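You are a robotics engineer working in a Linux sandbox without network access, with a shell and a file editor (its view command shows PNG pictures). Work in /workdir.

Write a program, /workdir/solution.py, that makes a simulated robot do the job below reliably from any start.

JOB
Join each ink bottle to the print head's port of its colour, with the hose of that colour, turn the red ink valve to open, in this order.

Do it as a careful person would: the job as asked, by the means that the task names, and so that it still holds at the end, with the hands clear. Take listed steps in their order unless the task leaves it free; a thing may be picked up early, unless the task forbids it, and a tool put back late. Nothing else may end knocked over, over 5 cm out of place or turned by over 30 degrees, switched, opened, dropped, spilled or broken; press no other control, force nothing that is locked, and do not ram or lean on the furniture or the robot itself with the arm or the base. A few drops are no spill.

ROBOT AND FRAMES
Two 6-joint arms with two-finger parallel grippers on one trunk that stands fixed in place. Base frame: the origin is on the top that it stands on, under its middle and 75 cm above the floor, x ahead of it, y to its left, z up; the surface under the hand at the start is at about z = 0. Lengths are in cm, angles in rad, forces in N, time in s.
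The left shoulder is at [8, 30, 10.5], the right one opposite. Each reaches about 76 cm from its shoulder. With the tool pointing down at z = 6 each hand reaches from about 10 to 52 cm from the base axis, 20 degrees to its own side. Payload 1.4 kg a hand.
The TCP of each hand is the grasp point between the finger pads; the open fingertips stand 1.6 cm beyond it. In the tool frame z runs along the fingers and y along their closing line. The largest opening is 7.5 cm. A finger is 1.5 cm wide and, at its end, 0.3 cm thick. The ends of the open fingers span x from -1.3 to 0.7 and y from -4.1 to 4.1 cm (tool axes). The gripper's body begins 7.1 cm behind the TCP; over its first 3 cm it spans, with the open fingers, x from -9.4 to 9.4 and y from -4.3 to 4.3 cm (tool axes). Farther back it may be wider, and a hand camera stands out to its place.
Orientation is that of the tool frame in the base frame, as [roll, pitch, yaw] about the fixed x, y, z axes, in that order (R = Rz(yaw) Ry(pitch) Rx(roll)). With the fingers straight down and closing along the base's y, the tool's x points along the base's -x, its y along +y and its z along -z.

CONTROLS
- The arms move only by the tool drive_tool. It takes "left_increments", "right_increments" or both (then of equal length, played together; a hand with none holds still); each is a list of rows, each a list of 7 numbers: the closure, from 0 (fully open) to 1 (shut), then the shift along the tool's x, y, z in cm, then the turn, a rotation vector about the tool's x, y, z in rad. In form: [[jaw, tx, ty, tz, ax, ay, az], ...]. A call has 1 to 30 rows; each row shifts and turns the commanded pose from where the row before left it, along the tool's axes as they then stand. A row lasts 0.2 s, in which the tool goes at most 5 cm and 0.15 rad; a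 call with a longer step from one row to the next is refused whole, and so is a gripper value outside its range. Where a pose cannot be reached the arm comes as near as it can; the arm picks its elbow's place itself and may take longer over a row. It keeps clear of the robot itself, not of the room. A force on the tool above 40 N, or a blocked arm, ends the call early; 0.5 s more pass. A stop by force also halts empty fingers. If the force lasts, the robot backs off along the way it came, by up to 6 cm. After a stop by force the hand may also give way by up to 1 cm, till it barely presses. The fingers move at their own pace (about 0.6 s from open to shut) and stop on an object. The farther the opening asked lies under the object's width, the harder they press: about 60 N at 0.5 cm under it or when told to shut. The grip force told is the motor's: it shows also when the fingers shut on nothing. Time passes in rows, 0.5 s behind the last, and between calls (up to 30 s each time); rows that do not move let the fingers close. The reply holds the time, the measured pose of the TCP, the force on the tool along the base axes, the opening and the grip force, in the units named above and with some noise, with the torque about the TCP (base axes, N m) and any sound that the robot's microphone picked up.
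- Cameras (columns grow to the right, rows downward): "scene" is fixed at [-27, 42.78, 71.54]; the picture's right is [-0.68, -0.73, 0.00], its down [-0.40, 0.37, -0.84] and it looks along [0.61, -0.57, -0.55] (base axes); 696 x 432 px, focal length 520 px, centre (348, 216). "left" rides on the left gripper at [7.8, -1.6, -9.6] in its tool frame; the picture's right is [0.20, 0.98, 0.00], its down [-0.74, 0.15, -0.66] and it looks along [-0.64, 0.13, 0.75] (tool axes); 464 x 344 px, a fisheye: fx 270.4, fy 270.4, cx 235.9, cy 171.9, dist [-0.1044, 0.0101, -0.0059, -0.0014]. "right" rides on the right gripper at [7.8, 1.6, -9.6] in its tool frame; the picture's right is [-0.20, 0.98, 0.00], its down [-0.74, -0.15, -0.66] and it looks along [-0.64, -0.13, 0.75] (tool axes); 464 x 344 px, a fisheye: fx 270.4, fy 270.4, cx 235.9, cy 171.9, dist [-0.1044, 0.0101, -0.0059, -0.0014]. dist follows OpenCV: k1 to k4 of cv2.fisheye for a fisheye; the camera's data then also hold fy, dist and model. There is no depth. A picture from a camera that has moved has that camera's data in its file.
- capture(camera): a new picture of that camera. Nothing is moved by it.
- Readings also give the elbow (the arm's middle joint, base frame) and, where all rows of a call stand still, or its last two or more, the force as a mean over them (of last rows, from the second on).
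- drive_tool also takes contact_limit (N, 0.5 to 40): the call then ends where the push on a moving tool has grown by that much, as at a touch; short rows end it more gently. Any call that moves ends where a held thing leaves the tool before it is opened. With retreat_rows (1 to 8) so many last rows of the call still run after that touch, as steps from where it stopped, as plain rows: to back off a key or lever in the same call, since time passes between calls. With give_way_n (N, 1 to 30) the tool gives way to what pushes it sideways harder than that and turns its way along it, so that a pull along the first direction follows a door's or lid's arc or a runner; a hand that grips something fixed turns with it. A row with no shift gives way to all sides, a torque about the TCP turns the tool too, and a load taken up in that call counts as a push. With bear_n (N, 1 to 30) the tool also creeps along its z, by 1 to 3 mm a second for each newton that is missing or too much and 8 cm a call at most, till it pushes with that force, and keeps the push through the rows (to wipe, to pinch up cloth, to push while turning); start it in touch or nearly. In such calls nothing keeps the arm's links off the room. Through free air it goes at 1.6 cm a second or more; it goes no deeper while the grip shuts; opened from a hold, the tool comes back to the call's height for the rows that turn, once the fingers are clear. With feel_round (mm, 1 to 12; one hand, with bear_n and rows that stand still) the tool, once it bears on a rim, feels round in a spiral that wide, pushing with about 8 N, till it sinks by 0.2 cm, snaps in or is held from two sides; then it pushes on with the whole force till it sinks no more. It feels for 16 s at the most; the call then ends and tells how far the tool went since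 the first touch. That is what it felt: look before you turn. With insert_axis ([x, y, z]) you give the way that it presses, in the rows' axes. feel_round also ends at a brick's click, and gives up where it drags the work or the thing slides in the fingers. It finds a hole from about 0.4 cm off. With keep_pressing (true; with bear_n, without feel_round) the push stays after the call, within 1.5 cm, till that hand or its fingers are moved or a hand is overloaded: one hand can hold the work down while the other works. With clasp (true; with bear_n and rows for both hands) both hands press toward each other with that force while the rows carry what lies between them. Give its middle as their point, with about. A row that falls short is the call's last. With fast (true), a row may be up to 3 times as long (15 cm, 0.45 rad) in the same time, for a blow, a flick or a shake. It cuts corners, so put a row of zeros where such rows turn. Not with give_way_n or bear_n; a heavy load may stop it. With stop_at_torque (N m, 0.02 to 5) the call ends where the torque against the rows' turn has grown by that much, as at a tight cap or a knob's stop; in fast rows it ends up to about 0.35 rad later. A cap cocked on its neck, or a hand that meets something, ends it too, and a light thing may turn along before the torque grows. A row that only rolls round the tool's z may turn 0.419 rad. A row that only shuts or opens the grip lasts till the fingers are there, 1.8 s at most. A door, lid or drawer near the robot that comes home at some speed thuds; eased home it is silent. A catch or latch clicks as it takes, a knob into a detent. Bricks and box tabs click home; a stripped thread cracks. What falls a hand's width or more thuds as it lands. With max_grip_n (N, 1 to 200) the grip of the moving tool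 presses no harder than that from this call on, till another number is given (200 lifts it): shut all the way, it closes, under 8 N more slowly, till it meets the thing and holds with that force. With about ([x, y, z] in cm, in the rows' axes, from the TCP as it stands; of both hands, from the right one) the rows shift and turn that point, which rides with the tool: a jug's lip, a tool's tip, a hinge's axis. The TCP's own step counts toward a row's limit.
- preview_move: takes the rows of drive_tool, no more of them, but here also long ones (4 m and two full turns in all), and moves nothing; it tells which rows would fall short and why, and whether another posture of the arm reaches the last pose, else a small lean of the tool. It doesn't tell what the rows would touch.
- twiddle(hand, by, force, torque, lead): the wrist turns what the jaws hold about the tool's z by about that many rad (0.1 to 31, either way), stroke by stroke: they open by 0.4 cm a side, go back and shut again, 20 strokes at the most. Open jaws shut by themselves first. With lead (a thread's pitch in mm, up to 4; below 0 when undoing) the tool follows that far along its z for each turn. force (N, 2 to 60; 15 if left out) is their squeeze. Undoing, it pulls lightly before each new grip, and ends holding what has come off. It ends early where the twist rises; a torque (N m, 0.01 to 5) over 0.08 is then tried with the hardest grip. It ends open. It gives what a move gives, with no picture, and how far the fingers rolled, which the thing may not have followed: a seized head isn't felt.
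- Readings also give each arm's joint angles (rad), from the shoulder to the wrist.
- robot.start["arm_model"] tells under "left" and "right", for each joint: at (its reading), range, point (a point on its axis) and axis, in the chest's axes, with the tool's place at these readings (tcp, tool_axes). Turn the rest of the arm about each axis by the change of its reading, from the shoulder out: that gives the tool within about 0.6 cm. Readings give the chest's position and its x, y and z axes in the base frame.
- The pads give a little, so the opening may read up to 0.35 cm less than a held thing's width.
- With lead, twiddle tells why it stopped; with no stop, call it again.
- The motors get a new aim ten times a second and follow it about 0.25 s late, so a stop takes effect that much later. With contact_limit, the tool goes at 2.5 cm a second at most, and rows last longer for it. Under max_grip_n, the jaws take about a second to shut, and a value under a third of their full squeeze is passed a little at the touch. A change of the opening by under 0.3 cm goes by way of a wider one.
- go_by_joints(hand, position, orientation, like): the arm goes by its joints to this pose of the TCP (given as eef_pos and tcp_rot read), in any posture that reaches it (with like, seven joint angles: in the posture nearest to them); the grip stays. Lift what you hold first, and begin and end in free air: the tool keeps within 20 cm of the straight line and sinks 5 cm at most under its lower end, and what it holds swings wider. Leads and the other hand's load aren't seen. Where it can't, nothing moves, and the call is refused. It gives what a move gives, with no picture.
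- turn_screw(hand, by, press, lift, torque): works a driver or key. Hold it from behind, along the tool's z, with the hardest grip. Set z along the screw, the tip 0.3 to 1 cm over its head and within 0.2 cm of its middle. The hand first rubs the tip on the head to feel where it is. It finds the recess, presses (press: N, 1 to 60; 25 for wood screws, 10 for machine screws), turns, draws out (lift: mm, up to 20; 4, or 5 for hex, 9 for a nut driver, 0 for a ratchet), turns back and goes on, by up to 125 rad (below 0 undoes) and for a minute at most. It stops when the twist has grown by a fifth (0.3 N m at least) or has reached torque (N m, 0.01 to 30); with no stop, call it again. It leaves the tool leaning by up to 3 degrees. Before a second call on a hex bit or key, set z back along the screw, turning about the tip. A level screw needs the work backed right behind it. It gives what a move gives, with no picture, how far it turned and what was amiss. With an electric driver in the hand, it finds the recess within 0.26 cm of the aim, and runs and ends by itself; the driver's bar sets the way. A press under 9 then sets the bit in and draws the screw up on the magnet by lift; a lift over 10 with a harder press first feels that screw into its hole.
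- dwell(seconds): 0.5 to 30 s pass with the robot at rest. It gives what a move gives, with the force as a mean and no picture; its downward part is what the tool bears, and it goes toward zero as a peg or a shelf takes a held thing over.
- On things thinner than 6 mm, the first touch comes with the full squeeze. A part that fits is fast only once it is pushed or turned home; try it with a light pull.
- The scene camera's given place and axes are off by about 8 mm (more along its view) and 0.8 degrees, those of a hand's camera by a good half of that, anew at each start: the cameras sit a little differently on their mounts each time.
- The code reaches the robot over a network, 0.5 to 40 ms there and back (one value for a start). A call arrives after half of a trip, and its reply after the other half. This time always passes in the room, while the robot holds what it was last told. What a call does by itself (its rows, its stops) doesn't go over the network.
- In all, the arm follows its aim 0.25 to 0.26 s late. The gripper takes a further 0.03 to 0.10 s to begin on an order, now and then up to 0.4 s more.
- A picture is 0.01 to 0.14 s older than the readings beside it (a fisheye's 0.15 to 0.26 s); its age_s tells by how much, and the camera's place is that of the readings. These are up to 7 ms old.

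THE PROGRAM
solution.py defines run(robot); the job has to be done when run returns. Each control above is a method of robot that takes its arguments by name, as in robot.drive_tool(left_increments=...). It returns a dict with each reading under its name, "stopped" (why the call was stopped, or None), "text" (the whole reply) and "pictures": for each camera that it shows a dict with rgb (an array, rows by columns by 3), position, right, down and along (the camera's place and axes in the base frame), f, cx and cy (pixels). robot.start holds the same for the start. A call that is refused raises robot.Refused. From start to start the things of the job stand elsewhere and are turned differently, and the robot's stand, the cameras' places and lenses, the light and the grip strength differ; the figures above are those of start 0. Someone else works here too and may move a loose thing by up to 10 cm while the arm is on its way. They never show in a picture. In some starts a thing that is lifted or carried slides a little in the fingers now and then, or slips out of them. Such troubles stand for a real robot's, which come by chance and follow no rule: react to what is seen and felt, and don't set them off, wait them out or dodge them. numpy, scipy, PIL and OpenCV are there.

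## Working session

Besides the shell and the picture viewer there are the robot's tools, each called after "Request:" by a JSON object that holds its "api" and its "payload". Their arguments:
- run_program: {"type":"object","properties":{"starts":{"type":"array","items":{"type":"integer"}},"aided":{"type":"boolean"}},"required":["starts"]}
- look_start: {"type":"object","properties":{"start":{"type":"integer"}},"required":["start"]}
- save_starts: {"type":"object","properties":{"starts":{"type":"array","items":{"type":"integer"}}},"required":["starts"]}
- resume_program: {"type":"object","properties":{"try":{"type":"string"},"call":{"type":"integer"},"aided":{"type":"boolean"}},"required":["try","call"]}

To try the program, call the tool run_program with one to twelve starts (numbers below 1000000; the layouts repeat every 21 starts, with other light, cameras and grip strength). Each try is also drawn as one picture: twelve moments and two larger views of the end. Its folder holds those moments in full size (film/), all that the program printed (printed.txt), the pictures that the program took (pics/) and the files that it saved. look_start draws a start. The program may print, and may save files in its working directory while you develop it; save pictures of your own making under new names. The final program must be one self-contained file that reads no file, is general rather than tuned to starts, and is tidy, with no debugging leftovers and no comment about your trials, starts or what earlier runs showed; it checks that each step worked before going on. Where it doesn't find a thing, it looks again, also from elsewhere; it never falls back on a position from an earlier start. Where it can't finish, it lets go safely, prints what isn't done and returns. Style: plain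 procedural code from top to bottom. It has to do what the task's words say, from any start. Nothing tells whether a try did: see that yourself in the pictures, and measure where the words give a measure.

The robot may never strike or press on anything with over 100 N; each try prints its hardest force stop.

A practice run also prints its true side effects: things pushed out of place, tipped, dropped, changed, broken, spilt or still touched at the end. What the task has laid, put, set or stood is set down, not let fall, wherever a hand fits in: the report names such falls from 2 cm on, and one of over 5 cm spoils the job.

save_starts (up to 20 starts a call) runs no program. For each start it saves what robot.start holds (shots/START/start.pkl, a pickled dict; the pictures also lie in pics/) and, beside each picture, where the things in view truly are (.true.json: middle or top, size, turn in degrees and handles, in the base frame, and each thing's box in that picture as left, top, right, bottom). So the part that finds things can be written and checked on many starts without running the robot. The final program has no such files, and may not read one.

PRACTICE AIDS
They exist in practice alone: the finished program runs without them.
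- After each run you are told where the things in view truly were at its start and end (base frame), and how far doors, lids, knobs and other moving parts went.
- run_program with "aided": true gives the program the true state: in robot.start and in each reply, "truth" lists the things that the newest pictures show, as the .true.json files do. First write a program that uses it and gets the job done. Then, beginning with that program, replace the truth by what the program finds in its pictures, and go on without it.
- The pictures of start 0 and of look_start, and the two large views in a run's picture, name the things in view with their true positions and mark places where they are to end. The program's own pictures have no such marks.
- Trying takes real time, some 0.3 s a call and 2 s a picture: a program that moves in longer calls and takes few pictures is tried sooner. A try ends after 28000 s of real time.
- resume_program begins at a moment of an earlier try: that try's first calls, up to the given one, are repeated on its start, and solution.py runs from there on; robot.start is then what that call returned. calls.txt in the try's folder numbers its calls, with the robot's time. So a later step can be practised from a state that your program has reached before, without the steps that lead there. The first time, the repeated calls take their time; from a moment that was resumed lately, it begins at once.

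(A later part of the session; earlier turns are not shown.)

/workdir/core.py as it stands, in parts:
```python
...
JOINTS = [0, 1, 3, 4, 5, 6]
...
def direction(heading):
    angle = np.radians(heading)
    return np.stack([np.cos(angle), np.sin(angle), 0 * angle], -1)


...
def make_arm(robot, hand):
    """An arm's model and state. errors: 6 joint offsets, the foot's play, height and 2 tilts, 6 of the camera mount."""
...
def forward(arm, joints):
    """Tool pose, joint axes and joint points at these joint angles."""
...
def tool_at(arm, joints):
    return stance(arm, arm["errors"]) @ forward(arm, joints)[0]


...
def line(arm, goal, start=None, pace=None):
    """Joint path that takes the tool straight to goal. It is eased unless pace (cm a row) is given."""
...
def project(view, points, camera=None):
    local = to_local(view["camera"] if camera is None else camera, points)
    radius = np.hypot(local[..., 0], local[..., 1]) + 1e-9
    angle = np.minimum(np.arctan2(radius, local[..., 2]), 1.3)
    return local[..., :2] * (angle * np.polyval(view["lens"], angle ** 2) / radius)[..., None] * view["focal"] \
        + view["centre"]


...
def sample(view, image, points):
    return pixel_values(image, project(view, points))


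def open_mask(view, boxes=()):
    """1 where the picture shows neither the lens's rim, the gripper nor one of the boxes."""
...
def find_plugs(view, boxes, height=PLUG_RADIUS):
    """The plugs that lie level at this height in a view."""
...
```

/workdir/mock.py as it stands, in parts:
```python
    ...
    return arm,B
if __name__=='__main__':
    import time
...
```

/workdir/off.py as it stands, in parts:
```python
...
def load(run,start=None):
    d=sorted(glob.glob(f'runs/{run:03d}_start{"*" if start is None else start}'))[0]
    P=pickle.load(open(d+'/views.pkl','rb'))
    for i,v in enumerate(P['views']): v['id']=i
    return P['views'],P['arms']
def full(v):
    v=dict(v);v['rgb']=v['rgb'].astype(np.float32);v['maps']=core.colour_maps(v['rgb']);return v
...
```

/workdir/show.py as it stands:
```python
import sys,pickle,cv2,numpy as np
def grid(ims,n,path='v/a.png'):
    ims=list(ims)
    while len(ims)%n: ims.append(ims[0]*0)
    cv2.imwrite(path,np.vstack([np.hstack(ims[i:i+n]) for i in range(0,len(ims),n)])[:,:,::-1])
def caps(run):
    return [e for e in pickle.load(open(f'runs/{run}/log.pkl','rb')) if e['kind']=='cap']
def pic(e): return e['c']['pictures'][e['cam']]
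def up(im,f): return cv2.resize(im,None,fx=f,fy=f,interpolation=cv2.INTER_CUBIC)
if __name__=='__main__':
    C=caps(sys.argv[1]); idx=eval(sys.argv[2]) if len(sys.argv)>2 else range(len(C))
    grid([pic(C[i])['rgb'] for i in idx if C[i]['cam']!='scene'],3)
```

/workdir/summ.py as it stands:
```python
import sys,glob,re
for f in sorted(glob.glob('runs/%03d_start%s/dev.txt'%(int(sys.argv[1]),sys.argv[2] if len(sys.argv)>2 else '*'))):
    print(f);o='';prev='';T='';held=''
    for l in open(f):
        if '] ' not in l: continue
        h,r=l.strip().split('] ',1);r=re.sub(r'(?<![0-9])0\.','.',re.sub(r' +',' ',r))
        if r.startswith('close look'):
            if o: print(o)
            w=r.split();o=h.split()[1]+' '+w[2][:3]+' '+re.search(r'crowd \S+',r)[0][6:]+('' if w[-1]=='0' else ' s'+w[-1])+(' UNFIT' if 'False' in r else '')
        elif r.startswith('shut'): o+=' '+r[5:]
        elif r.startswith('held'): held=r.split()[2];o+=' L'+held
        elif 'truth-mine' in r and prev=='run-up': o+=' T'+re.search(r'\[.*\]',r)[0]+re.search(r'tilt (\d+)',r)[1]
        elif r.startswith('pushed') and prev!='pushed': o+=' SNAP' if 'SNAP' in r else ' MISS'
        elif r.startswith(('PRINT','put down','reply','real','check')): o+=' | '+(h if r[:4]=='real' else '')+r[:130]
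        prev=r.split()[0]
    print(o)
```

Request:
{"api": "run_program", "payload": {"starts": [0,1,3,5,6,7,8,9,10,11,12,13], "aided": true}}

```text
start 0: the simulator could not run this start; take another

start 1: the simulator could not run this start; take another

start 3: the program ran to its end; ended at 963 s after 479 calls; force stops 0; side effects: none; picture: runs/022_start3/film.png
truly, at the start (base frame, cm): yellow ink hose middle [18.2, -13.9, 0.3]; yellow hose plug middle [16.5, 13.8, 0.6], turned -177.0 degrees; yellow hose plug middle [20.1, -41.5, 0.6], turned 4.0 degrees; grey ink hose middle [12.2, -14.2, 0.3]; grey hose plug middle [10.8, 13.4, 0.6], turned -177.0 degrees; grey hose plug middle [13.8, -41.8, 0.6], turned 4.0 degrees; blue ink hose middle [37.6, -14.8, 0.4]; blue hose plug middle [34.4, 12.6, 0.6], turned 179.0 degrees; blue hose plug middle [43.4, -41.8, 0.6], turned 14.0 degrees; black ink hose middle [28.7, -17.1, 0.3]; black hose plug middle [27.0, 10.5, 0.6], turned -177.0 degrees; black hose plug middle [30.7, -44.7, 0.6], turned 4.0 degrees; pink ink hose middle [38.0, -20.9, 0.3]; pink hose plug middle [37.7, 6.6, 0.6], turned -176.0 degrees; pink hose plug middle [39.7, -48.2, 0.6], turned 13.0 degrees; red ink valve middle [42.7, 10.5, 4.6], turned to 0.0 degrees (shut 0.0, open 90.0)
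truly, at the end (base frame, cm): yellow ink hose middle [31.0, -28.3, 1.9]; yellow hose plug middle [43.7, -13.3, 4.0], turned 90.0 degrees; yellow hose plug middle [43.7, -42.3, 4.0], turned 91.0 degrees; grey ink hose middle [29.7, -27.5, 1.9]; grey hose plug middle [43.7, -18.1, 4.0], turned -90.0 degrees; grey hose plug middle [43.7, -34.7, 4.0], turned -101.0 degrees; blue ink hose middle [34.8, -25.0, 2.5]; blue hose plug middle [43.7, -3.7, 4.0], turned 90.0 degrees; blue hose plug middle [43.7, -46.1, 4.0], turned 90.0 degrees; black ink hose middle [33.7, -18.8, 1.6]; black hose plug middle [43.7, 1.1, 4.0], turned 89.0 degrees; black hose plug middle [43.7, -38.5, 4.0], turned 90.0 degrees; pink ink hose middle [30.3, -19.0, 1.5]; pink hose plug middle [43.7, -8.5, 4.0], turned -96.0 degrees; pink hose plug middle [43.7, -30.9, 4.0], turned 93.0 degrees; red ink valve middle [43.0, 10.8, 4.6], turned to 90.0 degrees (shut 0.0, open 90.0)
truly, parts that move: red ink valve turns from 0 (shut) to 90 (open) degrees: 0 at the start, 0 to 90 on the way, 90 at the end
Trying again: a plug was not in the fingers
Trying again: no plug was found within reach
All five hoses are joined and the valve is open.

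start 5: the simulator could not run this start; take another

start 6: the program ran to its end; ended at 812 s after 405 calls; force stops 0; side effects: none; picture: runs/022_start6/film.png
truly, at the start (base frame, cm): yellow ink hose middle [21.9, -14.9, 0.3]; yellow hose plug middle [25.5, 12.5, 0.6], turned 171.0 degrees; yellow hose plug middle [18.6, -42.4, 0.6], turned -7.0 degrees; grey ink hose middle [32.3, -11.7, 0.3]; grey hose plug middle [31.3, 15.9, 0.6], turned -178.0 degrees; grey hose plug middle [33.5, -39.4, 0.6], turned 4.0 degrees; blue ink hose middle [40.5, -31.7, 0.3]; blue hose plug middle [42.5, -4.1, 0.6], turned 176.0 degrees; blue hose plug middle [38.7, -59.3, 0.6], turned -3.0 degrees; black ink hose middle [25.3, -23.4, 0.3]; black hose plug middle [27.8, 4.1, 0.6], turned 167.0 degrees; black hose plug middle [25.1, -51.0, 0.6], turned 1.0 degrees; pink ink hose middle [31.7, -25.9, 0.3]; pink hose plug middle [29.2, 1.7, 0.6], turned -175.0 degrees; pink hose plug middle [34.3, -53.4, 0.6], turned 6.0 degrees; red ink valve middle [42.7, 10.5, 4.6], turned to 0.0 degrees (shut 0.0, open 90.0)
truly, at the end (base frame, cm): yellow ink hose middle [30.9, -28.3, 1.9]; yellow hose plug middle [43.7, -13.3, 4.0], turned 101.0 degrees; yellow hose plug middle [43.7, -42.3, 4.0], turned 91.0 degrees; grey ink hose middle [30.8, -22.9, 1.5]; grey hose plug middle [43.7, -18.1, 4.0], turned 76.0 degrees; grey hose plug middle [43.7, -34.7, 4.0], turned 92.0 degrees; blue ink hose middle [35.1, -25.0, 1.6]; blue hose plug middle [43.7, -3.7, 4.0], turned 91.0 degrees; blue hose plug middle [43.7, -46.1, 4.0], turned 91.0 degrees; black ink hose middle [33.3, -18.9, 2.3]; black hose plug middle [43.7, 1.1, 4.0], turned -90.0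 degrees; black hose plug middle [43.7, -38.5, 4.0], turned -94.0 degrees; pink ink hose middle [31.7, -17.4, 1.9]; pink hose plug middle [43.7, -8.5, 4.0], turned 88.0 degrees; pink hose plug middle [43.7, -30.9, 4.0], turned 91.0 degrees; red ink valve middle [43.0, 10.8, 4.6], turned to 90.0 degrees (shut 0.0, open 90.0)
truly, parts that move: red ink valve turns from 0 (shut) to 90 (open) degrees: 0 at the start, 0 to 90 on the way, 90 at the end
All five hoses are joined and the valve is open.

start 7: the simulator could not run this start; take another

start 8: the simulator could not run this start; take another

start 9: the program ran to its end; ended at 1015 s after 518 calls; force stops 0; side effects: none; picture: runs/022_start9/film.png
truly, at the start (base frame, cm): yellow ink hose middle [14.8, -21.1, 0.3]; grey ink hose middle [25.7, -29.5, 0.3]; grey hose plug middle [28.0, -57.1, 0.6], turned 5.0 degrees; blue ink hose middle [18.5, -13.9, 0.3]; blue hose plug middle [24.2, 13.2, 0.6], turned 168.0 degrees; black ink hose middle [35.8, -16.0, 0.3]; black hose plug middle [31.2, 11.2, 0.6], turned -172.0 degrees; black hose plug middle [40.6, -43.3, 0.6], turned 10.0 degrees; pink ink hose middle [33.8, -24.2, 0.3]; pink hose plug middle [33.5, 3.5, 0.7], turned -169.0 degrees; pink hose plug middle [35.1, -51.9, 0.6], turned 3.0 degrees; red ink valve middle [42.7, 10.5, 4.6], turned to 0.0 degrees (shut 0.0, open 90.0); long divider middle [32.0, 30.9, 2.8], turned 0.0 degrees; short divider middle [32.0, 27.3, 2.8], turned 0.0 degrees; short divider middle [32.0, 34.5, 2.8], turned 0.0 degrees; long divider middle [32.0, 23.7, 2.8], turned 0.0 degrees
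truly, at the end (base frame, cm): yellow ink hose middle [31.7, -29.7, 2.1]; yellow hose plug middle [43.7, -13.3, 4.0], turned -90.0 degrees; yellow hose plug middle [43.7, -42.3, 4.0], turned 94.0 degrees; grey ink hose middle [29.8, -27.5, 1.7]; grey hose plug middle [43.7, -18.1, 4.0], turned -89.0 degrees; grey hose plug middle [43.7, -34.7, 4.0], turned 93.0 degrees; blue ink hose middle [34.3, -24.7, 2.6]; blue hose plug middle [43.7, -3.7, 4.0], turned -88.0 degrees; blue hose plug middle [43.7, -46.1, 4.0], turned -89.0 degrees; black ink hose middle [33.6, -18.9, 1.7]; black hose plug middle [43.7, 1.1, 4.0], turned -96.0 degrees; black hose plug middle [43.7, -38.5, 4.0], turned 91.0 degrees; pink ink hose middle [30.8, -22.4, 1.5]; pink hose plug middle [43.7, -8.5, 4.0], turned 98.0 degrees; pink hose plug middle [43.7, -30.9, 4.0], turned 92.0 degrees; red ink valve middle [43.0, 10.8, 4.6], turned to 90.0 degrees (shut 0.0, open 90.0)
truly, parts that move: red ink valve turns from 0 (shut) to 90 (open) degrees: 0 at the start, 0 to 90 on the way, 90 at the end
Trying again: the fingers missed a plug
Trying again: a plug was not where it had been seen
Trying again: a plug was not where it had been seen
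Trying again: a plug was not where it had been seen
Trying again: a plug was not where it had been seen
Trying again: a plug was not where it had been seen
All five hoses are joined and the valve is open.

start 10: the program ran to its end; ended at 834 s after 414 calls; force stops 0; side effects: none; picture: runs/022_start10/film.png
truly, at the start (base frame, cm): yellow ink hose middle [16.9, -20.3, 0.3]; yellow hose plug middle [16.8, 7.3, 0.6], turned -176.0 degrees; yellow hose plug middle [16.3, -48.0, 0.6], turned -1.0 degrees; grey ink hose middle [27.8, -10.9, 0.4]; grey hose plug middle [33.3, 15.8, 0.6], turned -3.0 degrees; grey hose plug middle [21.2, -37.5, 0.6], turned 175.0 degrees; blue ink hose middle [32.2, -21.5, 0.7]; blue hose plug middle [23.8, -1.2, 0.7], turned -110.0 degrees; blue hose plug middle [22.0, -45.0, 0.6], turned -36.0 degrees; black ink hose middle [23.0, -11.2, 0.3]; black hose plug middle [16.7, 15.7, 0.6], turned 15.0 degrees; black hose plug middle [29.9, -37.9, 0.6], turned -172.0 degrees; pink ink hose middle [36.7, -23.5, 0.3]; pink hose plug middle [35.7, 4.2, 0.6], turned -179.0 degrees; pink hose plug middle [37.8, -51.2, 0.6], turned 3.0 degrees; red ink valve middle [42.7, 10.5, 4.6], turned to 0.0 degrees (shut 0.0, open 90.0)
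truly, at the end (base frame, cm): yellow ink hose middle [30.9, -27.9, 1.8]; yellow hose plug middle [43.7, -13.3, 4.0], turned -92.0 degrees; yellow hose plug middle [43.7, -42.3, 4.0], turned 90.0 degrees; grey ink hose middle [29.8, -26.9, 1.6]; grey hose plug middle [43.7, -18.1, 4.0], turned 86.0 degrees; grey hose plug middle [43.7, -34.7, 4.0], turned 96.0 degrees; blue ink hose middle [34.6, -24.9, 2.3]; blue hose plug middle [43.7, -3.7, 4.0], turned 93.0 degrees; blue hose plug middle [43.7, -46.1, 4.0], turned -82.0 degrees; black ink hose middle [33.7, -19.0, 1.6]; black hose plug middle [43.7, 1.1, 4.0], turned -91.0 degrees; black hose plug middle [43.7, -38.5, 4.0], turned -87.0 degrees; pink ink hose middle [36.2, -23.0, 2.1]; pink hose plug middle [43.7, -8.5, 4.0], turned -91.0 degrees; pink hose plug middle [43.7, -30.9, 4.0], turned 89.0 degrees; red ink valve middle [43.0, 10.8, 4.6], turned to 90.0 degrees (shut 0.0, open 90.0)
truly, parts that move: red ink valve turns from 0 (shut) to 90 (open) degrees: 0 at the start, 0 to 90 on the way, 90 at the end
Trying again: a pose was out of reach
Trying again: a pose was out of reach
All five hoses are joined and the valve is open.

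start 11: the program ran to its end; ended at 246 s after 131 calls; force stops 0; side effects: none; picture: runs/022_start11/film.png
truly, at the start (base frame, cm): yellow ink hose middle [26.3, -12.6, 0.3]; yellow hose plug middle [24.0, 15.0, 0.6], turned -176.0 degrees; yellow hose plug middle [28.8, -40.1, 0.6], turned 6.0 degrees; grey ink hose middle [21.1, -15.8, 0.3]; grey hose plug middle [20.3, 11.8, 0.6], turned -179.0 degrees; grey hose plug middle [22.1, -43.5, 0.6], turned 3.0 degrees; blue ink hose middle [15.6, -9.5, 0.3]; blue hose plug middle [15.5, 18.2, 0.6], turned 180.0 degrees; blue hose plug middle [15.9, -37.1, 0.6], turned 1.0 degrees; black ink hose middle [39.8, -29.5, 0.3]; black hose plug middle [42.1, -2.1, 0.6], turned 162.0 degrees; black hose plug middle [41.4, -57.0, 0.6], turned 5.0 degrees; pink ink hose middle [36.6, -21.5, 0.3]; pink hose plug middle [36.5, 6.2, 0.6], turned 175.0 degrees; pink hose plug middle [37.1, -49.2, 0.6], turned 1.0 degrees; red ink valve middle [42.7, 10.5, 4.6], turned to 0.0 degrees (shut 0.0, open 90.0)
truly, at the end (base frame, cm): yellow ink hose middle [26.3, -12.6, 0.3]; yellow hose plug middle [24.0, 15.0, 0.6], turned -176.0 degrees; yellow hose plug middle [28.8, -40.1, 0.6], turned 6.0 degrees; grey ink hose middle [21.1, -15.8, 0.3]; grey hose plug middle [20.3, 11.8, 0.6], turned -179.0 degrees; blue ink hose middle [15.6, -9.5, 0.3]; blue hose plug middle [15.5, 18.2, 0.6], turned 180.0 degrees; blue hose plug middle [15.9, -37.1, 0.6], turned 1.0 degrees; black ink hose middle [39.8, -29.5, 0.3]; black hose plug middle [42.1, -2.1, 0.6], turned 162.0 degrees; black hose plug middle [41.4, -57.0, 0.6], turned 5.0 degrees; pink ink hose middle [36.6, -21.5, 0.3]; pink hose plug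 middle [36.5, 6.2, 0.6], turned 175.0 degrees; pink hose plug middle [37.1, -49.2, 0.6], turned 1.0 degrees; red ink valve middle [42.7, 10.5, 4.6], turned to 0.0 degrees (shut 0.0, open 90.0); short divider middle [32.0, 34.5, 2.8], turned 0.0 degrees
truly, parts that move: red ink valve turns from 0 (shut) to 90 (open) degrees: 0 at the start, 0 to 0 on the way, 0 at the end
Stopped: a place was out of reach
Not done: joining the hoses and opening the valve

start 12: the simulator could not run this start; take another

start 13: the program did not end by itself; ended at 124 s after 98 calls; force stops 0; side effects: none; picture: runs/022_start13/film.png
truly, at the start (base frame, cm): yellow ink hose middle [19.6, -15.2, 0.3]; yellow hose plug middle [23.0, 12.2, 0.6], turned 173.0 degrees; yellow hose plug middle [16.5, -42.7, 0.6], turned -6.0 degrees; grey ink hose middle [26.2, -29.2, 0.4]; grey hose plug middle [36.7, -4.0, 0.7], turned 148.0 degrees; grey hose plug middle [21.3, -56.3, 0.6], turned -9.0 degrees; blue ink hose middle [33.8, -30.7, 0.4]; blue hose plug middle [38.7, -3.6, 0.6], turned -9.0 degrees; blue hose plug middle [30.2, -58.0, 0.6], turned 174.0 degrees; black ink hose middle [29.0, -14.5, 0.3]; black hose plug middle [27.8, 13.1, 0.6], turned 2.0 degrees; black hose plug middle [30.1, -42.1, 0.6], turned -179.0 degrees; pink ink hose middle [35.4, -23.1, 0.3]; pink hose plug middle [35.8, 4.6, 0.6], turned 175.0 degrees; pink hose plug middle [35.1, -50.7, 0.6], turned -6.0 degrees; red ink valve middle [42.7, 10.5, 4.6], turned to 0.0 degrees (shut 0.0, open 90.0)
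truly, at the end (base frame, cm): yellow ink hose middle [19.6, -15.2, 0.3]; yellow hose plug middle [23.0, 12.2, 0.6], turned 173.0 degrees; grey ink hose middle [26.2, -29.2, 0.4]; grey hose plug middle [36.7, -4.0, 0.7], turned 148.0 degrees; blue ink hose middle [33.8, -30.7, 0.4]; blue hose plug middle [38.7, -3.6, 0.6], turned -9.0 degrees; blue hose plug middle [30.2, -58.0, 0.6], turned 174.0 degrees; black ink hose middle [29.0, -14.5, 0.3]; black hose plug middle [27.8, 13.1, 0.6], turned 2.0 degrees; black hose plug middle [30.1, -42.1, 0.6], turned -179.0 degrees; pink ink hose middle [35.4, -23.1, 0.3]; pink hose plug middle [35.8, 4.6, 0.6], turned 175.0 degrees; pink hose plug middle [35.1, -50.7, 0.6], turned -6.0 degrees; red ink valve middle [42.7, 10.5, 4.6], turned to 0.0 degrees (shut 0.0, open 90.0); long divider middle [32.0, 30.9, 2.8], turned 0.0 degrees; short divider middle [32.0, 27.3, 2.8], turned 0.0 degrees
truly, parts that move: red ink valve turns from 0 (shut) to 90 (open) degrees: 0 at the start, 0 to 0 on the way, 0 at the end
```

```bash
cd /workdir; free -g; cat /sys/fs/cgroup/memory.max /sys/fs/cgroup/memory.events 2>/dev/null; df -h . | tail -1; ls -d runs/022*; tail -3 runs/022_start13/dev.txt | cut -c1-250; cat runs/022_start13/printed.txt; tail -2 runs/022_start13/calls.txt; cut -c1-250 runs/022_start11/dev.txt; for s in 3 6 9 10; do python3 summ.py 22 $s | cut -c1-260; done
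```

```text
               total        used        free      shared  buff/cache   available
Mem:               3           0           3           0           0           3
Swap:              0           0           0
/dev/vda        252G  4.1G   78G   6% /
runs/022_start0
runs/022_start1
runs/022_start10
runs/022_start11
runs/022_start12
runs/022_start13
runs/022_start3
runs/022_start5
runs/022_start6
runs/022_start7
runs/022_start8
runs/022_start9
[c38 v15 46s] paddle [42.39 10.23  0.  ] 3.1606854883132485 296 [2.92 0.82 0.  ]
[c56 v23 75s] cal right [-0.07 -0.03  1.79 -0.89 -5.35  0.22 -0.02 -0.  ] [-0.    0.57  0.44  0.09] [ 44.36 -38.58   0.13  44.27  -8.58  -0.01] rms 0.26 max 0.81 n 9 []
[c77 v30 98s] cal right [ 0.5  -0.28  1.8  -1.12 -5.43  0.21  0.04  0.06] [-0.02  0.61  0.36 -0.1 ] [ 44.31 -38.53   0.35  44.24  -8.54  -0.09] rms 0.22 max 0.68 n 19 []
97 124.0 s drive_tool
98 124.0 s capture
[c17 v7 20s] cal left [-0.22  0.01  1.47 -3.1  -2.57  0.07  0.14 -0.01] [-0.    0.47 -0.08  0.83] [43.67 -9.43 -1.67] rms 0.31 max 0.78 n 8 []
[c32 v12 38s] cal left [ 0.73 -0.62  1.18 -3.17 -2.52  0.14  0.24  0.06] [-0.02  0.34 -0.1   0.71] [44.03 -9.48 -1.18] rms 0.35 max 0.95 n 12 []
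[c32 v12 38s] valve near [41.92  9.61  0.  ] 26
[c38 v15 48s] paddle [42.04  9.67  0.  ] 1.047820988275987 317 [2.92 0.81 0.  ]
[c56 v23 76s] cal right [-0.35 -0.32 -8.49  1.33  0.39  0.09  0.44  0.37] [-0.1   0.3   0.16 -0.54] [ 48.82 -38.87  -1.13  48.89  -8.79  -0.67] rms 0.27 max 0.67 n 6 []
[c77 v30 104s] cal right [-0.35  0.58 -8.96  1.46  0.22  0.15  0.6  -0.1 ] [ 0.02  0.31  0.06 -0.65] [ 48.44 -38.95  -0.7   48.79  -9.02  -0.85] rms 0.40 max 1.10 n 15 []
[c98 v37 174s] cal right [-0.25  1.28 -9.49  1.45  0.06  0.12  0.49 -0.51] [ 0.13  0.19  0.07 -0.68] [ 48.29 -38.81  -0.4   48.46  -8.81  -0.41] rms 0.54 max 1.67 n 27 []
[c113 v43 204s] touch [ 17.73 -52.09   0.  ] [ 17.7  -52.17  -0.22] [-3.   4.9 11.5]
[c117 v43 212s] touch [ 33.49 -54.78   0.  ] [ 33.36 -54.88   0.04] [ 0.1  3.8 10.2]
[c122 v43 229s] touch [30.93  4.75  0.  ] [30.8   4.57 -0.03] [-1.1 -2.3  7.2]
[c124 v43 231s] preview right hand would fall short: row 6 (row 6: the arm would meet the robot's body; short by 1.7 cm and 0.0 rad; no clear posture reaches the last pose from here; it does with the tool turned by [-0.209, -0.122, -0.087] rad about 
[c127 v43 238s] touch [16.48 -3.06  0.  ] [16.45 -3.18 -0.24] [-0.5 -5.  10.9]
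[c128 v43 240s] cal right [-0.01  1.04 -9.37  1.46  0.05  0.12  0.53 -0.24] [ 0.35  0.19  0.08 -0.69] [ 48.35 -38.82  -0.52  48.52  -8.79  -0.31] rms 0.55 max 1.66 n 27 [-0.04  0.09  0.05 -0.03]
[c128 v43 240s] PRINT Stopped: a place was out of reach
[c131 v43 245s] PRINT Not done: joining the hoses and opening the valve
[c131 v43 245s] real 857 cpu 62
runs/022_start3/dev.txt
 | check rack {} | check print head {}
v51 blu .12 s30 [-.48 .2 .21] 1.16 | put down [ 27.54 -51.04 . ] -74.9401648301257
v55 pin .00 [-.35 -.07 .03] 1.16 L37.4 T[.04 .04 .03]89 SNAP
v61 bla .00 [-.34 .03 .04] 1.13 L37.5 T[ .09 .03 -.11]89 SNAP
v67 blu .00 [-.36 -.14 .07] 1.14 L37.3 T[ .13 .04 -.14]89 SNAP
v73 yel .00 [-.27 -.26 .09] 1.14 L37.4 T[ .16 .03 -.1 ]90 SNAP
v79 gre .10 s20 [-.14 .23 .58] 1.17 L37.1 T[-.19 .18 .01]91 SNAP
v85 blu .00 [-.43 .11 .01] 1.13 | put down [22.61 -3.69 . ] 74.70991403412961
v89 pin .00 s10 UNFIT [-3.37 .14 .29] .23 | put down [30.13 5.6 . ] 74.70991403412961 | PRINT Trying again: a plug was not in the fingers | check rack {}
v98 pin .00 [-.24 .09 .14] 1.16 L36.8 T[-.05 -.05 -.04]86 SNAP
v104 bla .00 [-.27 -.2 .06] 1.16 L37.8 T[ .04 -.03 -.05]90 SNAP
v110 blu .01 [-.38 -.08 . ] 1.14 L37.5 T[ .04 -.03 -. ]90 SNAP
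v116 yel .00 [-.41 -.27 .12] 1.16 L36.9 T[-.16 -.03 .05]90 SNAP | PRINT Trying again: no plug was found within reach | check rack {'black': .04, 'blue': .01, 'pink': .04, 'yellow': .02}
v130 gre .01 [-.34 -.06 .16] 1.16 L38.1 T[-.11 -. .14]90 SNAP | check rack {'black': .03, 'blue': .01, 'pink': .01, 'yellow': .02, 'grey': .03} | check print head {'black': .05, 'blue': .02, 'pink': .01, 'yellow': .0, 'grey': .06} | PRINT All five hoses are jo
runs/022_start6/dev.txt
 | check rack {} | check print head {}
v51 pin .00 [-.36 -.09 .1 ] 1.12 L36.4 T[-.08 -.01 .11]89 SNAP
v57 gre .00 [-.54 -.02 .02] 1.15 L38.9 T[-.08 .09 .07]91 SNAP
v63 blu .00 [-.3 -.13 .11] 1.12 L36.7 T[-.04 .04 -.04]90 SNAP
v69 bla .00 [-.49 -.22 . ] 1.12 L37.4 T[-.1 -.03 .09]89 SNAP
v75 yel .00 [-.47 -.19 .03] 1.15 L36.3 T[ . .06 -.08]90 SNAP
v81 blu .13 s20 [-.24 .14 .42] 1.15 L37.7 T[-.07 .04 -.04]90 SNAP
v87 gre .00 [-.17 .06 .18] 1.12 L37.7 T[-.17 -.03 .1 ]90 SNAP
v93 pin .00 [-.29 .1 .07] 1.12 L37.1 T[-.11 -.08 .03]90 SNAP
v99 bla .15 [-.21 .22 .07] 1.65 | put down [28.32 1.29 . ] 74.36961017302612
v103 bla .02 [-.21 .18 -. ] 1.15 L36.7 T[ .11 -.06 -.11]89 SNAP
v109 yel .00 [-.39 .25 .04] 1.15 L36.5 T[-.08 .05 .09]89 SNAP | check rack {'black': .03, 'blue': .03, 'pink': .02, 'yellow': .05, 'grey': .04} | check print head {'black': .04, 'blue': .05, 'pink': .04, 'yellow': .02, 'grey': .02} | PRINT All five hoses are j
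runs/022_start9/dev.txt
 | check rack {} | check print head {}
v51 bla .00 [-.48 -. -.04] 1.14 L36.7 T[-. -.01 .11]90 SNAP
v57 pin .00 [-.37 .26 .05] 1.11 L38.2 T[ .03 -.02 .1 ]89 SNAP
v63 gre .00 [-.41 . .07] 1.14 L36.9 T[-.13 .07 .08]90 SNAP
v69 blu .00 s20 UNFIT [-4.06 .18 .48] .0 | PRINT Trying again: the fingers missed a plug | check print head {'black': .02, 'pink': .06, 'grey': .0}
v78 yel .00 [-.31 -.04 .07] 1.14 L36.3 T[-.13 .06 .04]89 SNAP | PRINT Trying again: a plug was not where it had been seen | check print head {'black': .03, 'pink': .05, 'yellow': .02, 'grey': .02} | PRINT Trying again: a plug was not where it had been seen | P
v120 pin .00 [-.33 .19 .1 ] 1.14 L39.1 T[-.24 .01 .08]88 SNAP
v126 bla .00 [-.2 -.08 .21] 1.14 L35.4 T[ .1 -.04 -.13]88 SNAP
v132 blu .00 [-.16 -.03 .16] 1.14 L36.2 T[-.03 -.05 .06]89 SNAP
v138 gre .00 [-.28 -.03 .03] 1.14 L37.8 T[-.25 .01 .2 ]90 SNAP
v144 yel .00 [-.28 -.12 .04] 1.14 L37.7 T[-.05 .03 .1 ]90 SNAP | check rack {'black': .02, 'blue': .0, 'pink': .05, 'yellow': .01, 'grey': .02} | check print head {'black': .03, 'pink': .03, 'yellow': .02, 'grey': .0}
v154 blu .00 [-.37 -.23 .05] 1.14 L36.9 T[ .04 .02 -.11]89 SNAP | check rack {'black': .03, 'blue': .03, 'pink': .02, 'yellow': .02, 'grey': .02} | check print head {'black': .03, 'blue': .05, 'pink': .04, 'yellow': .03, 'grey': .01} | PRINT All five hoses are
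runs/022_start10/dev.txt
 | check rack {} | check print head {}
v51 pin .00 [-.42 .15 .04] 1.16 L36.4 T[-.02 -.01 .01]89 SNAP
v57 bla .00 [-.44 -.06 .06] 1.16 L35.4 T[ .11 -.01 -.02]88 SNAP
v63 gre .00 [-.61 -.07 .06] 1.12 L40.0 T[.05 .07 .09]92 SNAP
v69 blu .00 [-.54 -.16 .03] 1.16 L38.9 T[ .12 -.04 .05]91 SNAP | reply ["right hand out of reach, approached as far as the arm can: row 1 (row 1: the arm can't take that pose from this posture; s | PRINT Trying again: a pose was out of reach | check print head
v80 yel .00 [-.39 .04 . ] 1.16 L36.0 T[ .05 -.01 -.02]89 SNAP
v86 pin .00 [-.31 -.13 .18] 1.12 L36.5 T[-.06 -.05 .02]89 SNAP
v92 gre .00 [-.41 -.13 .14] 1.16 L36.7 T[-.07 .06 .08]90 SNAP
v98 blu .00 [-.51 -.03 .08] 1.12 L38.6 T[ .18 -.09 -.03]90 SNAP | reply ["right hand out of reach, approached as far as the arm can: row 1 (row 1: the arm can't take that pose from this posture; s | PRINT Trying again: a pose was out of reach | check rack {'bl
v109 bla .00 [-.29 -.16 .06] 1.12 L37.5 T[ .03 -.02 -.04]90 SNAP
v115 yel .00 [-.36 -.1 .01] 1.16 L36.8 T[ .1 -.07 .01]89 SNAP | check rack {'black': .05, 'blue': .02, 'pink': .0, 'yellow': .02, 'grey': .05} | check print head {'black': .03, 'blue': .1, 'pink': .03, 'yellow': .02, 'grey': .12} | PRINT All five hoses are joi
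```

```bash
cd /workdir && (dmesg 2>/dev/null | grep -i "kill" | tail -8); free -m; ls -la runs/022_start0 runs/022_start13 | head -30; cat > t.py <<'E'
from off import *
for s in (10,11,12):
    st=pickle.load(open(f'shots/{s}/start.pkl','rb'))
    class R: start=st
    for h in('left','right'):
        a=make_arm(R,h);print(s,h,a['foot'],st['chest position'],a['points'][:2].ravel(),np.linalg.norm(np.diff(a['points'],axis=0),axis=1))
print(a['range'])
E
python3 t.py; for f in runs/02[12]*/dev.txt; do echo $f $(grep "cal right" $f | tail -1 | cut -d' ' -f6- | cut -c1-190); done
```

```text
               total        used        free      shared  buff/cache   available
Mem:            3984         348        3664          13         192        3636
Swap:              0           0           0
runs/022_start0:
total 84
drwxr-xr-x  4 agent agent  4096 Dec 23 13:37 .
drwxr-xr-x 63 agent agent  4096 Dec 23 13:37 ..
drwxr-xr-x  2 agent agent  4096 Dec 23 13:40 .link
-rw-r--r--  1 agent agent   417 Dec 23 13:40 dev.txt
drwxr-xr-x  2 agent agent  4096 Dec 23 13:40 pics
-rw-r--r--  1 agent agent     0 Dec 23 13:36 printed.txt
-rw-r--r--  1 agent agent 62762 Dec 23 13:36 solution.py

runs/022_start13:
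total 1616
drwxr-xr-x  4 agent agent    4096 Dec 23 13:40 .
drwxr-xr-x 63 agent agent    4096 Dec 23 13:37 ..
-rw-r--r--  1 agent agent    1990 Jan  1  1970 calls.txt
-rw-r--r--  1 agent agent     748 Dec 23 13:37 dev.txt
drwxr-xr-x  2 agent agent    4096 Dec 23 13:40 film
-rw-r--r--  1 agent agent 1561750 Jan  1  1970 film.png
drwxr-xr-x  2 agent agent    4096 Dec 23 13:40 pics
-rw-r--r--  1 agent agent       0 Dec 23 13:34 printed.txt
-rw-r--r--  1 agent agent   62762 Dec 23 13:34 solution.py
10 left [ 5.99 30.    0.  ] [-0.01, -0.0, 10.5] [ 5.99 30.    6.41  7.99 29.98 10.5 ] [ 4.55 26.41 25.22  8.39  5.29]
10 right [  5.99 -30.     0.  ] [-0.01, -0.0, 10.5] [  5.99 -30.     6.41   7.23 -31.57  10.5 ] [ 4.55 26.41 25.22  8.39  5.29]
11 left [ 5.99 29.98  0.  ] [-0.01, -0.02, 10.51] [ 5.99 29.98  6.42  7.99 29.96 10.51] [ 4.55 26.4  25.23  8.39  5.29]
11 right [  5.99 -30.02   0.  ] [-0.01, -0.02, 10.51] [  5.99 -30.02   6.42   7.23 -31.59  10.51] [ 4.55 26.4  25.24  8.38  5.3 ]
12 left [ 5.99 30.01  0.  ] [-0.01, 0.01, 10.48] [ 5.99 30.01  6.39  7.99 29.99 10.48] [ 4.55 26.4  25.22  8.38  5.3 ]
12 right [  5.99 -29.99   0.  ] [-0.01, 0.01, 10.48] [  5.99 -29.99   6.39   7.99 -29.97  10.48] [ 4.55 26.4  25.22  8.38  5.3 ]
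[[-2.58  3.02]
 [-1.54  2.06]
 [ 0.03  3.05]
 [-1.54  1.54]
 [ 0.03  3.11]
 [-2.06  2.06]]
runs/021_start0/dev.txt [ 0.48 0.66 1.03 0.38 -0.35 0.17 -0.14 -0.83] [-0.23 0.11 -0.16 -0.09] [ 44.14 -38.61 0.06 44.15 -8.62 -0.26] rms 0.33 max 0.93 n 30 [-0.01 0.02 -0.02 0.02]
runs/021_start10/dev.txt [ 0.38 0.29 -4.63 -1.18 0.8 0.15 -0.45 -0.49] [ 0.08 -0.28 0.09 -0.35] [ 46.81 -38.13 0.46 46.52 -8.1 0.46] rms 0.37 max 1.05 n 29 [-0.09 0.08 0.01 0.05]
runs/021_start13/dev.txt [ 0.64 0.21 1.25 -1.16 -5.71 0.18 -0.02 -0.51] [-0.17 0.6 0.41 -0.17] [ 44.2 -38.48 0.39 44.07 -8.47 -0. ] rms 0.40 max 1.11 n 29 [ 0. 0.04 -0.02 -0. ]
runs/021_start2/dev.txt [ 0.63 0.56 1.11 -2.42 2.01 0.18 -0.22 -1.08] [-0.32 -0.37 -0.04 0.05] [ 44.25 -37.57 1.06 43.77 -7.6 0.66] rms 0.28 max 1.04 n 29 [ 0.02 -0.01 -0.01 -0. ]
runs/021_start3/dev.txt [ 0.85 0.34 3.34 -0.08 -2.39 0.18 0.01 -0.99] [-0.4 -0.15 0.21 0.32] [ 43.35 -38.61 0.04 43.39 -8.62 -0.31] rms 0.37 max 0.98 n 30 [-0.03 0.02 0.04 0.01]
runs/021_start4/dev.txt [ 0.77 0.32 -0.12 -0.11 -1.72 0.16 -0.11 -0.76] [-0.07 -0.14 -0.22 -0.64] [ 44.81 -38.59 0.07 44.78 -8.58 -0.1 ] rms 0.29 max 0.80 n 30 [-0.06 0.08 0. 0.04]
runs/022_start0/dev.txt
runs/022_start1/dev.txt [ 0.18 0.04 0.77 -0.16 0.85 0.17 -0.07 0.07] [-0.03 0.01 0.37 0.65] [ 44.64 -38.39 0.2 44.56 -8.39 -0. ] rms 0.34 max 1.21 n 30 []
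runs/022_start10/dev.txt [ 0.43 0.21 -4.58 -1.19 0.95 0.14 -0.36 -0.65] [ 0.01 -0.3 0.04 -0.33] [ 46.78 -38.12 0.37 46.55 -8.09 0.34] rms 0.37 max 1.07 n 29 [ 0.03 0.04 0.04 -0.07]
runs/022_start11/dev.txt [-0.01 1.04 -9.37 1.46 0.05 0.12 0.53 -0.24] [ 0.35 0.19 0.08 -0.69] [ 48.35 -38.82 -0.52 48.52 -8.79 -0.31] rms 0.55 max 1.66 n 27 [-0.04 0.09 0.05 -0.03]
runs/022_start12/dev.txt [ 0.31 -0.09 -0.3 -2.4 -0.64 0.18 -0.19 -0.42] [ 0.12 0.02 -0.2 -0.35] [ 45.16 -37.97 0.26 45.04 -7.96 0.03] rms 0.23 max 0.64 n 9 []
runs/022_start13/dev.txt [ 0.5 -0.28 1.8 -1.12 -5.43 0.21 0.04 0.06] [-0.02 0.61 0.36 -0.1 ] [ 44.31 -38.53 0.35 44.24 -8.54 -0.09] rms 0.22 max 0.68 n 19 []
runs/022_start3/dev.txt [ 0.75 0.23 3.52 -0.08 -2.37 0.2 -0.03 -0.82] [-0.41 -0.17 0.25 0.31] [ 43.38 -38.59 0.06 43.39 -8.61 -0.29] rms 0.36 max 1.05 n 29 [-0.06 0.02 0.06 0.03]
runs/022_start5/dev.txt
runs/022_start6/dev.txt [ 0.71 0.43 1.7 1.55 1.36 0.17 -0.17 -0.91] [-0.25 -0.06 0.61 -0.26] [ 43.88 -38.87 -0.16 44.04 -8.92 -0.63] rms 0.31 max 0.92 n 29 [ 0.01 -0. 0.01 0. ]
runs/022_start7/dev.txt
runs/022_start8/dev.txt [ 0.46 0.6 -0.85 0.7 -0.7 0.17 -0.04 -0.45] [0.12 0.2 0.14 0.34] [ 44.9 -38.75 -0.08 44.96 -8.75 -0.35] rms 0.30 max 0.98 n 30 []
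runs/022_start9/dev.txt [ 0.43 0.74 2.78 -1.27 -0.88 0.18 0.12 -0.8 ] [-0.33 0.05 0.74 0.45] [ 43.53 -38.07 0.63 43.29 -8.09 0.16] rms 0.33 max 0.85 n 29 [ 0. 0.01 -0.01 0.01]
```

```bash
cd /workdir && cat > t.py <<'E'
from off import *
for r,s in [(22,3),(22,6),(22,9),(22,10),(22,11),(21,0),(21,2),(21,4),(21,13)]:
    V,A=load(r,s);a=A['right'];st=pickle.load(open(f'shots/{s}/start.pkl','rb'));j=np.array(st['right_joint angles'])[JOINTS]
    B=[v for v in V if v['boards']][-1]['boards']
    o=[tool_at(a,q+a['errors'][:6])[:3,3]-forward(a,q)[0][:3,3] for q in (j,np.array([0,.433,1.311,1.407,1.564,0]))]
    print(s,st['right_eef_pos'],*o,(B['rack']['place']+B['print head']['place'])/2-[45,-23.5,0])
    del V
ims=[cv2.imread(f'shots/{s}/pics/000_scene.png')[:,:,::-1] for s in (3,11)]
G(ims,2)
E
python3 t.py
```

```text
3 [19.24, -52.61, 12.41] [-1.11  1.05 -0.4 ] [-1.7  -0.15 -0.09] [-1.61 -0.1  -0.12]
6 [19.26, -52.66, 12.45] [-1.08  0.54 -0.24] [-1.05 -0.31 -0.11] [-1.04 -0.4  -0.39]
9 [39.92, -29.57, 12.44] [-1.6   0.26 -0.1 ] [-1.6   0.27 -0.1 ] [-1.59  0.42  0.39]
10 [19.35, -52.8, 12.71] [ 1.28 -1.09 -0.17] [ 1.72  0.49 -0.21] [1.66 0.4  0.35]
11 [19.05, -52.27, 12.38] [ 1.77 -3.1  -0.34] [ 3.5  -0.53 -0.36] [ 3.37 -0.31 -0.4 ]
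0 [19.31, -52.7, 12.42] [-0.7   0.48 -0.36] [-0.85 -0.11 -0.15] [-0.85 -0.11 -0.1 ]
2 [19.3, -52.68, 12.44] [-0.1   1.18 -0.53] [-0.89  0.91 -0.12] [-0.99  0.91  0.86]
4 [19.37, -52.7, 12.39] [-0.17 -0.04 -0.31] [-0.21 -0.07 -0.18] [-0.21 -0.08 -0.02]
13 [17.53, -54.15, 12.18] [-0.13  0.26 -0.43] [-0.67 -0.09 -0.19] [-0.86  0.03  0.19]
```

View /workdir/v/a.png

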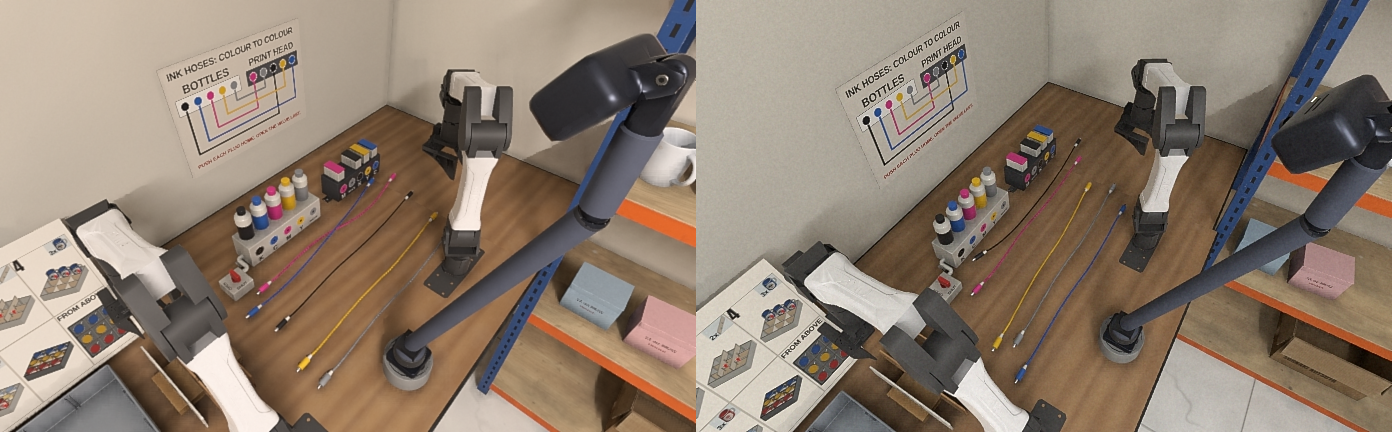

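```bash
cd /workdir
grep "seen\|close look\|preview\|PRINT" runs/022_start9/dev.txt | sed -n 7,24p | cut -c1-210;grep " v15[34] " runs/022_start9/dev.txt | head -3| cut -c1-210; grep " v8[89] " runs/022_start3/dev.txt | cut -c1-300 | head -5; cat > vw.py <<'E'
from off import *
import dev,sys
def show(r,s,ids):
    V,A=load(r,s);ims=[]
    for i in ids:
        v=full(V[i]);m=open_mask(v,v['boxes']);im=(255*(V[i]['rgb']/255)**.8*(0.65+0.35*m[...,None])).astype(np.uint8)
        for p in find_plugs(v,v['boxes']):
            a,b=project(v,np.array([p['at'],p['at']+2*direction(p['heading'])])).astype(int).tolist();cv2.line(im,a,b,(0,255,0),1);cv2.putText(im,'%s%.2f'%(p['colour'][:3],p['score']),b,0,.4,(0,255,0))
        cv2.putText(im,'%d v%d'%(s,i),(2,12),0,.45,(255,255,255));ims.append(im[:230])
    return ims
if __name__=='__main__':
    ims=[]
    for a in sys.argv[2:]:
        s,ids=a.split(':');ims+=show(int(sys.argv[1]),int(s),eval('['+ids+']'))
    G(ims,3)
E
python3 vw.py 22 9:69,84,93 3:89,120,121
```

```text
[c206 v68 404s] seen [('blue', [12.0, -41.0], 257, 0.95, 0.02), ('yellow', [10.0, -49.0], 262, 0.93, 0.0)]
[c210 v69 410s] close look blue [ 11.38 -40.71   0.65] 259.0 score 1.00 crowd 0.00 moved 0.39 False side 20
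[c214 v69 418s] PRINT Trying again: the fingers missed a plug
[c232 v77 452s] seen [('blue', [12.0, -41.0], 259, 0.9, 0.01), ('yellow', [10.0, -49.0], 260, 0.84, 0.03)]
[c236 v78 459s] close look yellow [  9.7  -48.65   0.65] 263.0 score 1.00 crowd 0.00 moved 0.10 True side 0
[c254 v83 501s] seen [('blue', [11.0, -41.0], 256, 0.92, 0.02)]
[c255 v83 501s] preview right hand would fall short: row 6 (row 6: the arm would meet the robot's body; short by 3.2 cm and 0.087 rad; no clear posture reaches the last pose from here; it does with the tool tur
[c257 v83 501s] preview right hand would fall short: row 6 (row 6: the arm would meet the robot's body; short by 3.2 cm and 0.087 rad; no clear posture reaches the last pose from here; it does with the tool tur
[c260 v84 508s] PRINT Trying again: a plug was not where it had been seen
[c278 v92 542s] seen [('blue', [11.0, -41.0], 256, 0.86, 0.04)]
[c279 v92 542s] preview right hand would fall short: row 6 (row 6: the arm would meet the robot's body; short by 3.1 cm and 0.087 rad; no clear posture reaches the last pose from here; it does with the tool tur
[c281 v92 542s] preview right hand would fall short: row 6 (row 6: the arm would meet the robot's body; short by 3.1 cm and 0.087 rad; no clear posture reaches the last pose from here; it does with the tool tur
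[c284 v93 550s] PRINT Trying again: a plug was not where it had been seen
[c298 v99 572s] seen [('blue', [11.0, -41.0], 257, 0.95, 0.01)]
[c302 v100 579s] PRINT Trying again: a plug was not where it had been seen
[c320 v108 612s] seen [('blue', [11.0, -41.0], 257, 0.93, 0.0)]
[c321 v108 612s] preview right hand would fall short: row 6 (row 6: the arm would meet the robot's body; short by 3.2 cm and 0.087 rad; no clear posture reaches the last pose from here; it does with the tool tu
[c323 v108 612s] preview right hand would fall short: row 6 (row 6: the arm would meet the robot's body; short by 3.2 cm and 0.087 rad; no clear posture reaches the last pose from here; it does with the tool tu
[c468 v153 905s] seen [('blue', [13.0, -43.0], 233, 0.96, 0.09)]
[c472 v154 910s] close look blue [ 12.93 -42.76   0.65] 236.0 score 0.99 crowd 0.00 moved 0.15 True side 0
[c475 v154 916s] shut [-0.37 -0.23  0.05] 1.14
[c290 v88 570s] seen [('pink', [37.0, 12.0], 76, 0.97, 0.0), ('black', [26.0, 8.0], 92, 0.95, 0.0), ('blue', [22.0, -3.0], 81, 0.99, 0.12), ('yellow', [16.0, 1.0], 101, 0.98, 0.0)]
[c295 v89 581s] close look pink [37.78 12.1   0.65] 76.0 score 1.00 crowd 0.00 moved 0.38 False side 10
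[c298 v89 587s] shut [-3.37  0.14  0.29] 0.23
[c300 v89 589s] put down [30.13  5.6   0.  ] 74.70991403412961
[c301 v89 592s] PRINT Trying again: a plug was not in the fingers
```

View /workdir/v/a.png

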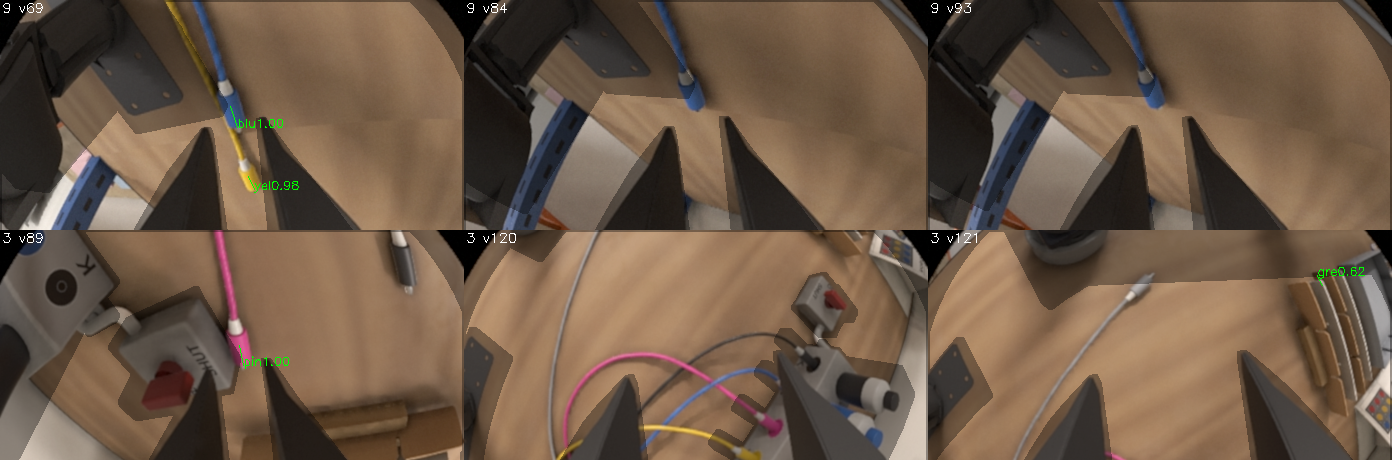

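```bash
cd /workdir && cat > t.py <<'E'
from off import *
import json
print([t for t in json.load(open('shots/3/pics/000_scene.true.json'))['things'] if 'valve' in t['name']] if isinstance(json.load(open('shots/3/pics/000_scene.true.json')),dict) else [t for t in json.load(open('shots/3/pics/000_scene.true.json')) if 'valve' in t['name']])
def patch(v,c,z,h=12,res=.06):
    X,Y=np.meshgrid(np.arange(h,-h,-res),np.arange(h,-h,-res),indexing='ij');P=np.dstack([X+c[0],Y+c[1],0*X+z])
    im=(255*(sample(v,v['rgb'].astype(np.float32),P)/255)**.7).astype(np.uint8).copy()
    for a in range(-h,h+1,2):
        for b in range(-h,h+1,2): cv2.circle(im,(int((h-a)/res),int((h-b)/res)),2 if a==0 or b==0 else 1,(0,255,0),-1)
    return im
V,A=load(22,9);ims=[patch(V[84],(6,-30),.8),patch(V[40],(6,-30),.8),patch(V[43],(6,-30),.8)];del V
V,A=load(22,3);vb=V[89]['boxes'][6][0][:3,3];print(vb)
ims+=[patch(V[121],(-1.7,-.15),0),patch(V[89],vb,3,6,.03),patch(V[89],vb,0,6,.03)]
G(ims,3)
E
python3 t.py
```

```text
[{'name': 'red ink valve', 'centre': [42.7, 10.5, 4.6], 'handles': [[42.6, 10.5, 5.0]], 'moves': 'turns', 'axis': [0.0, 0.0, -1.0], 'pivot': [43.0, 10.5, 3.5], 'now': 0.0, 'shut_open': [0.0, 90.0], 'box': [229, 269, 241, 283]}]
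[41.8  10.43  0.  ]
```

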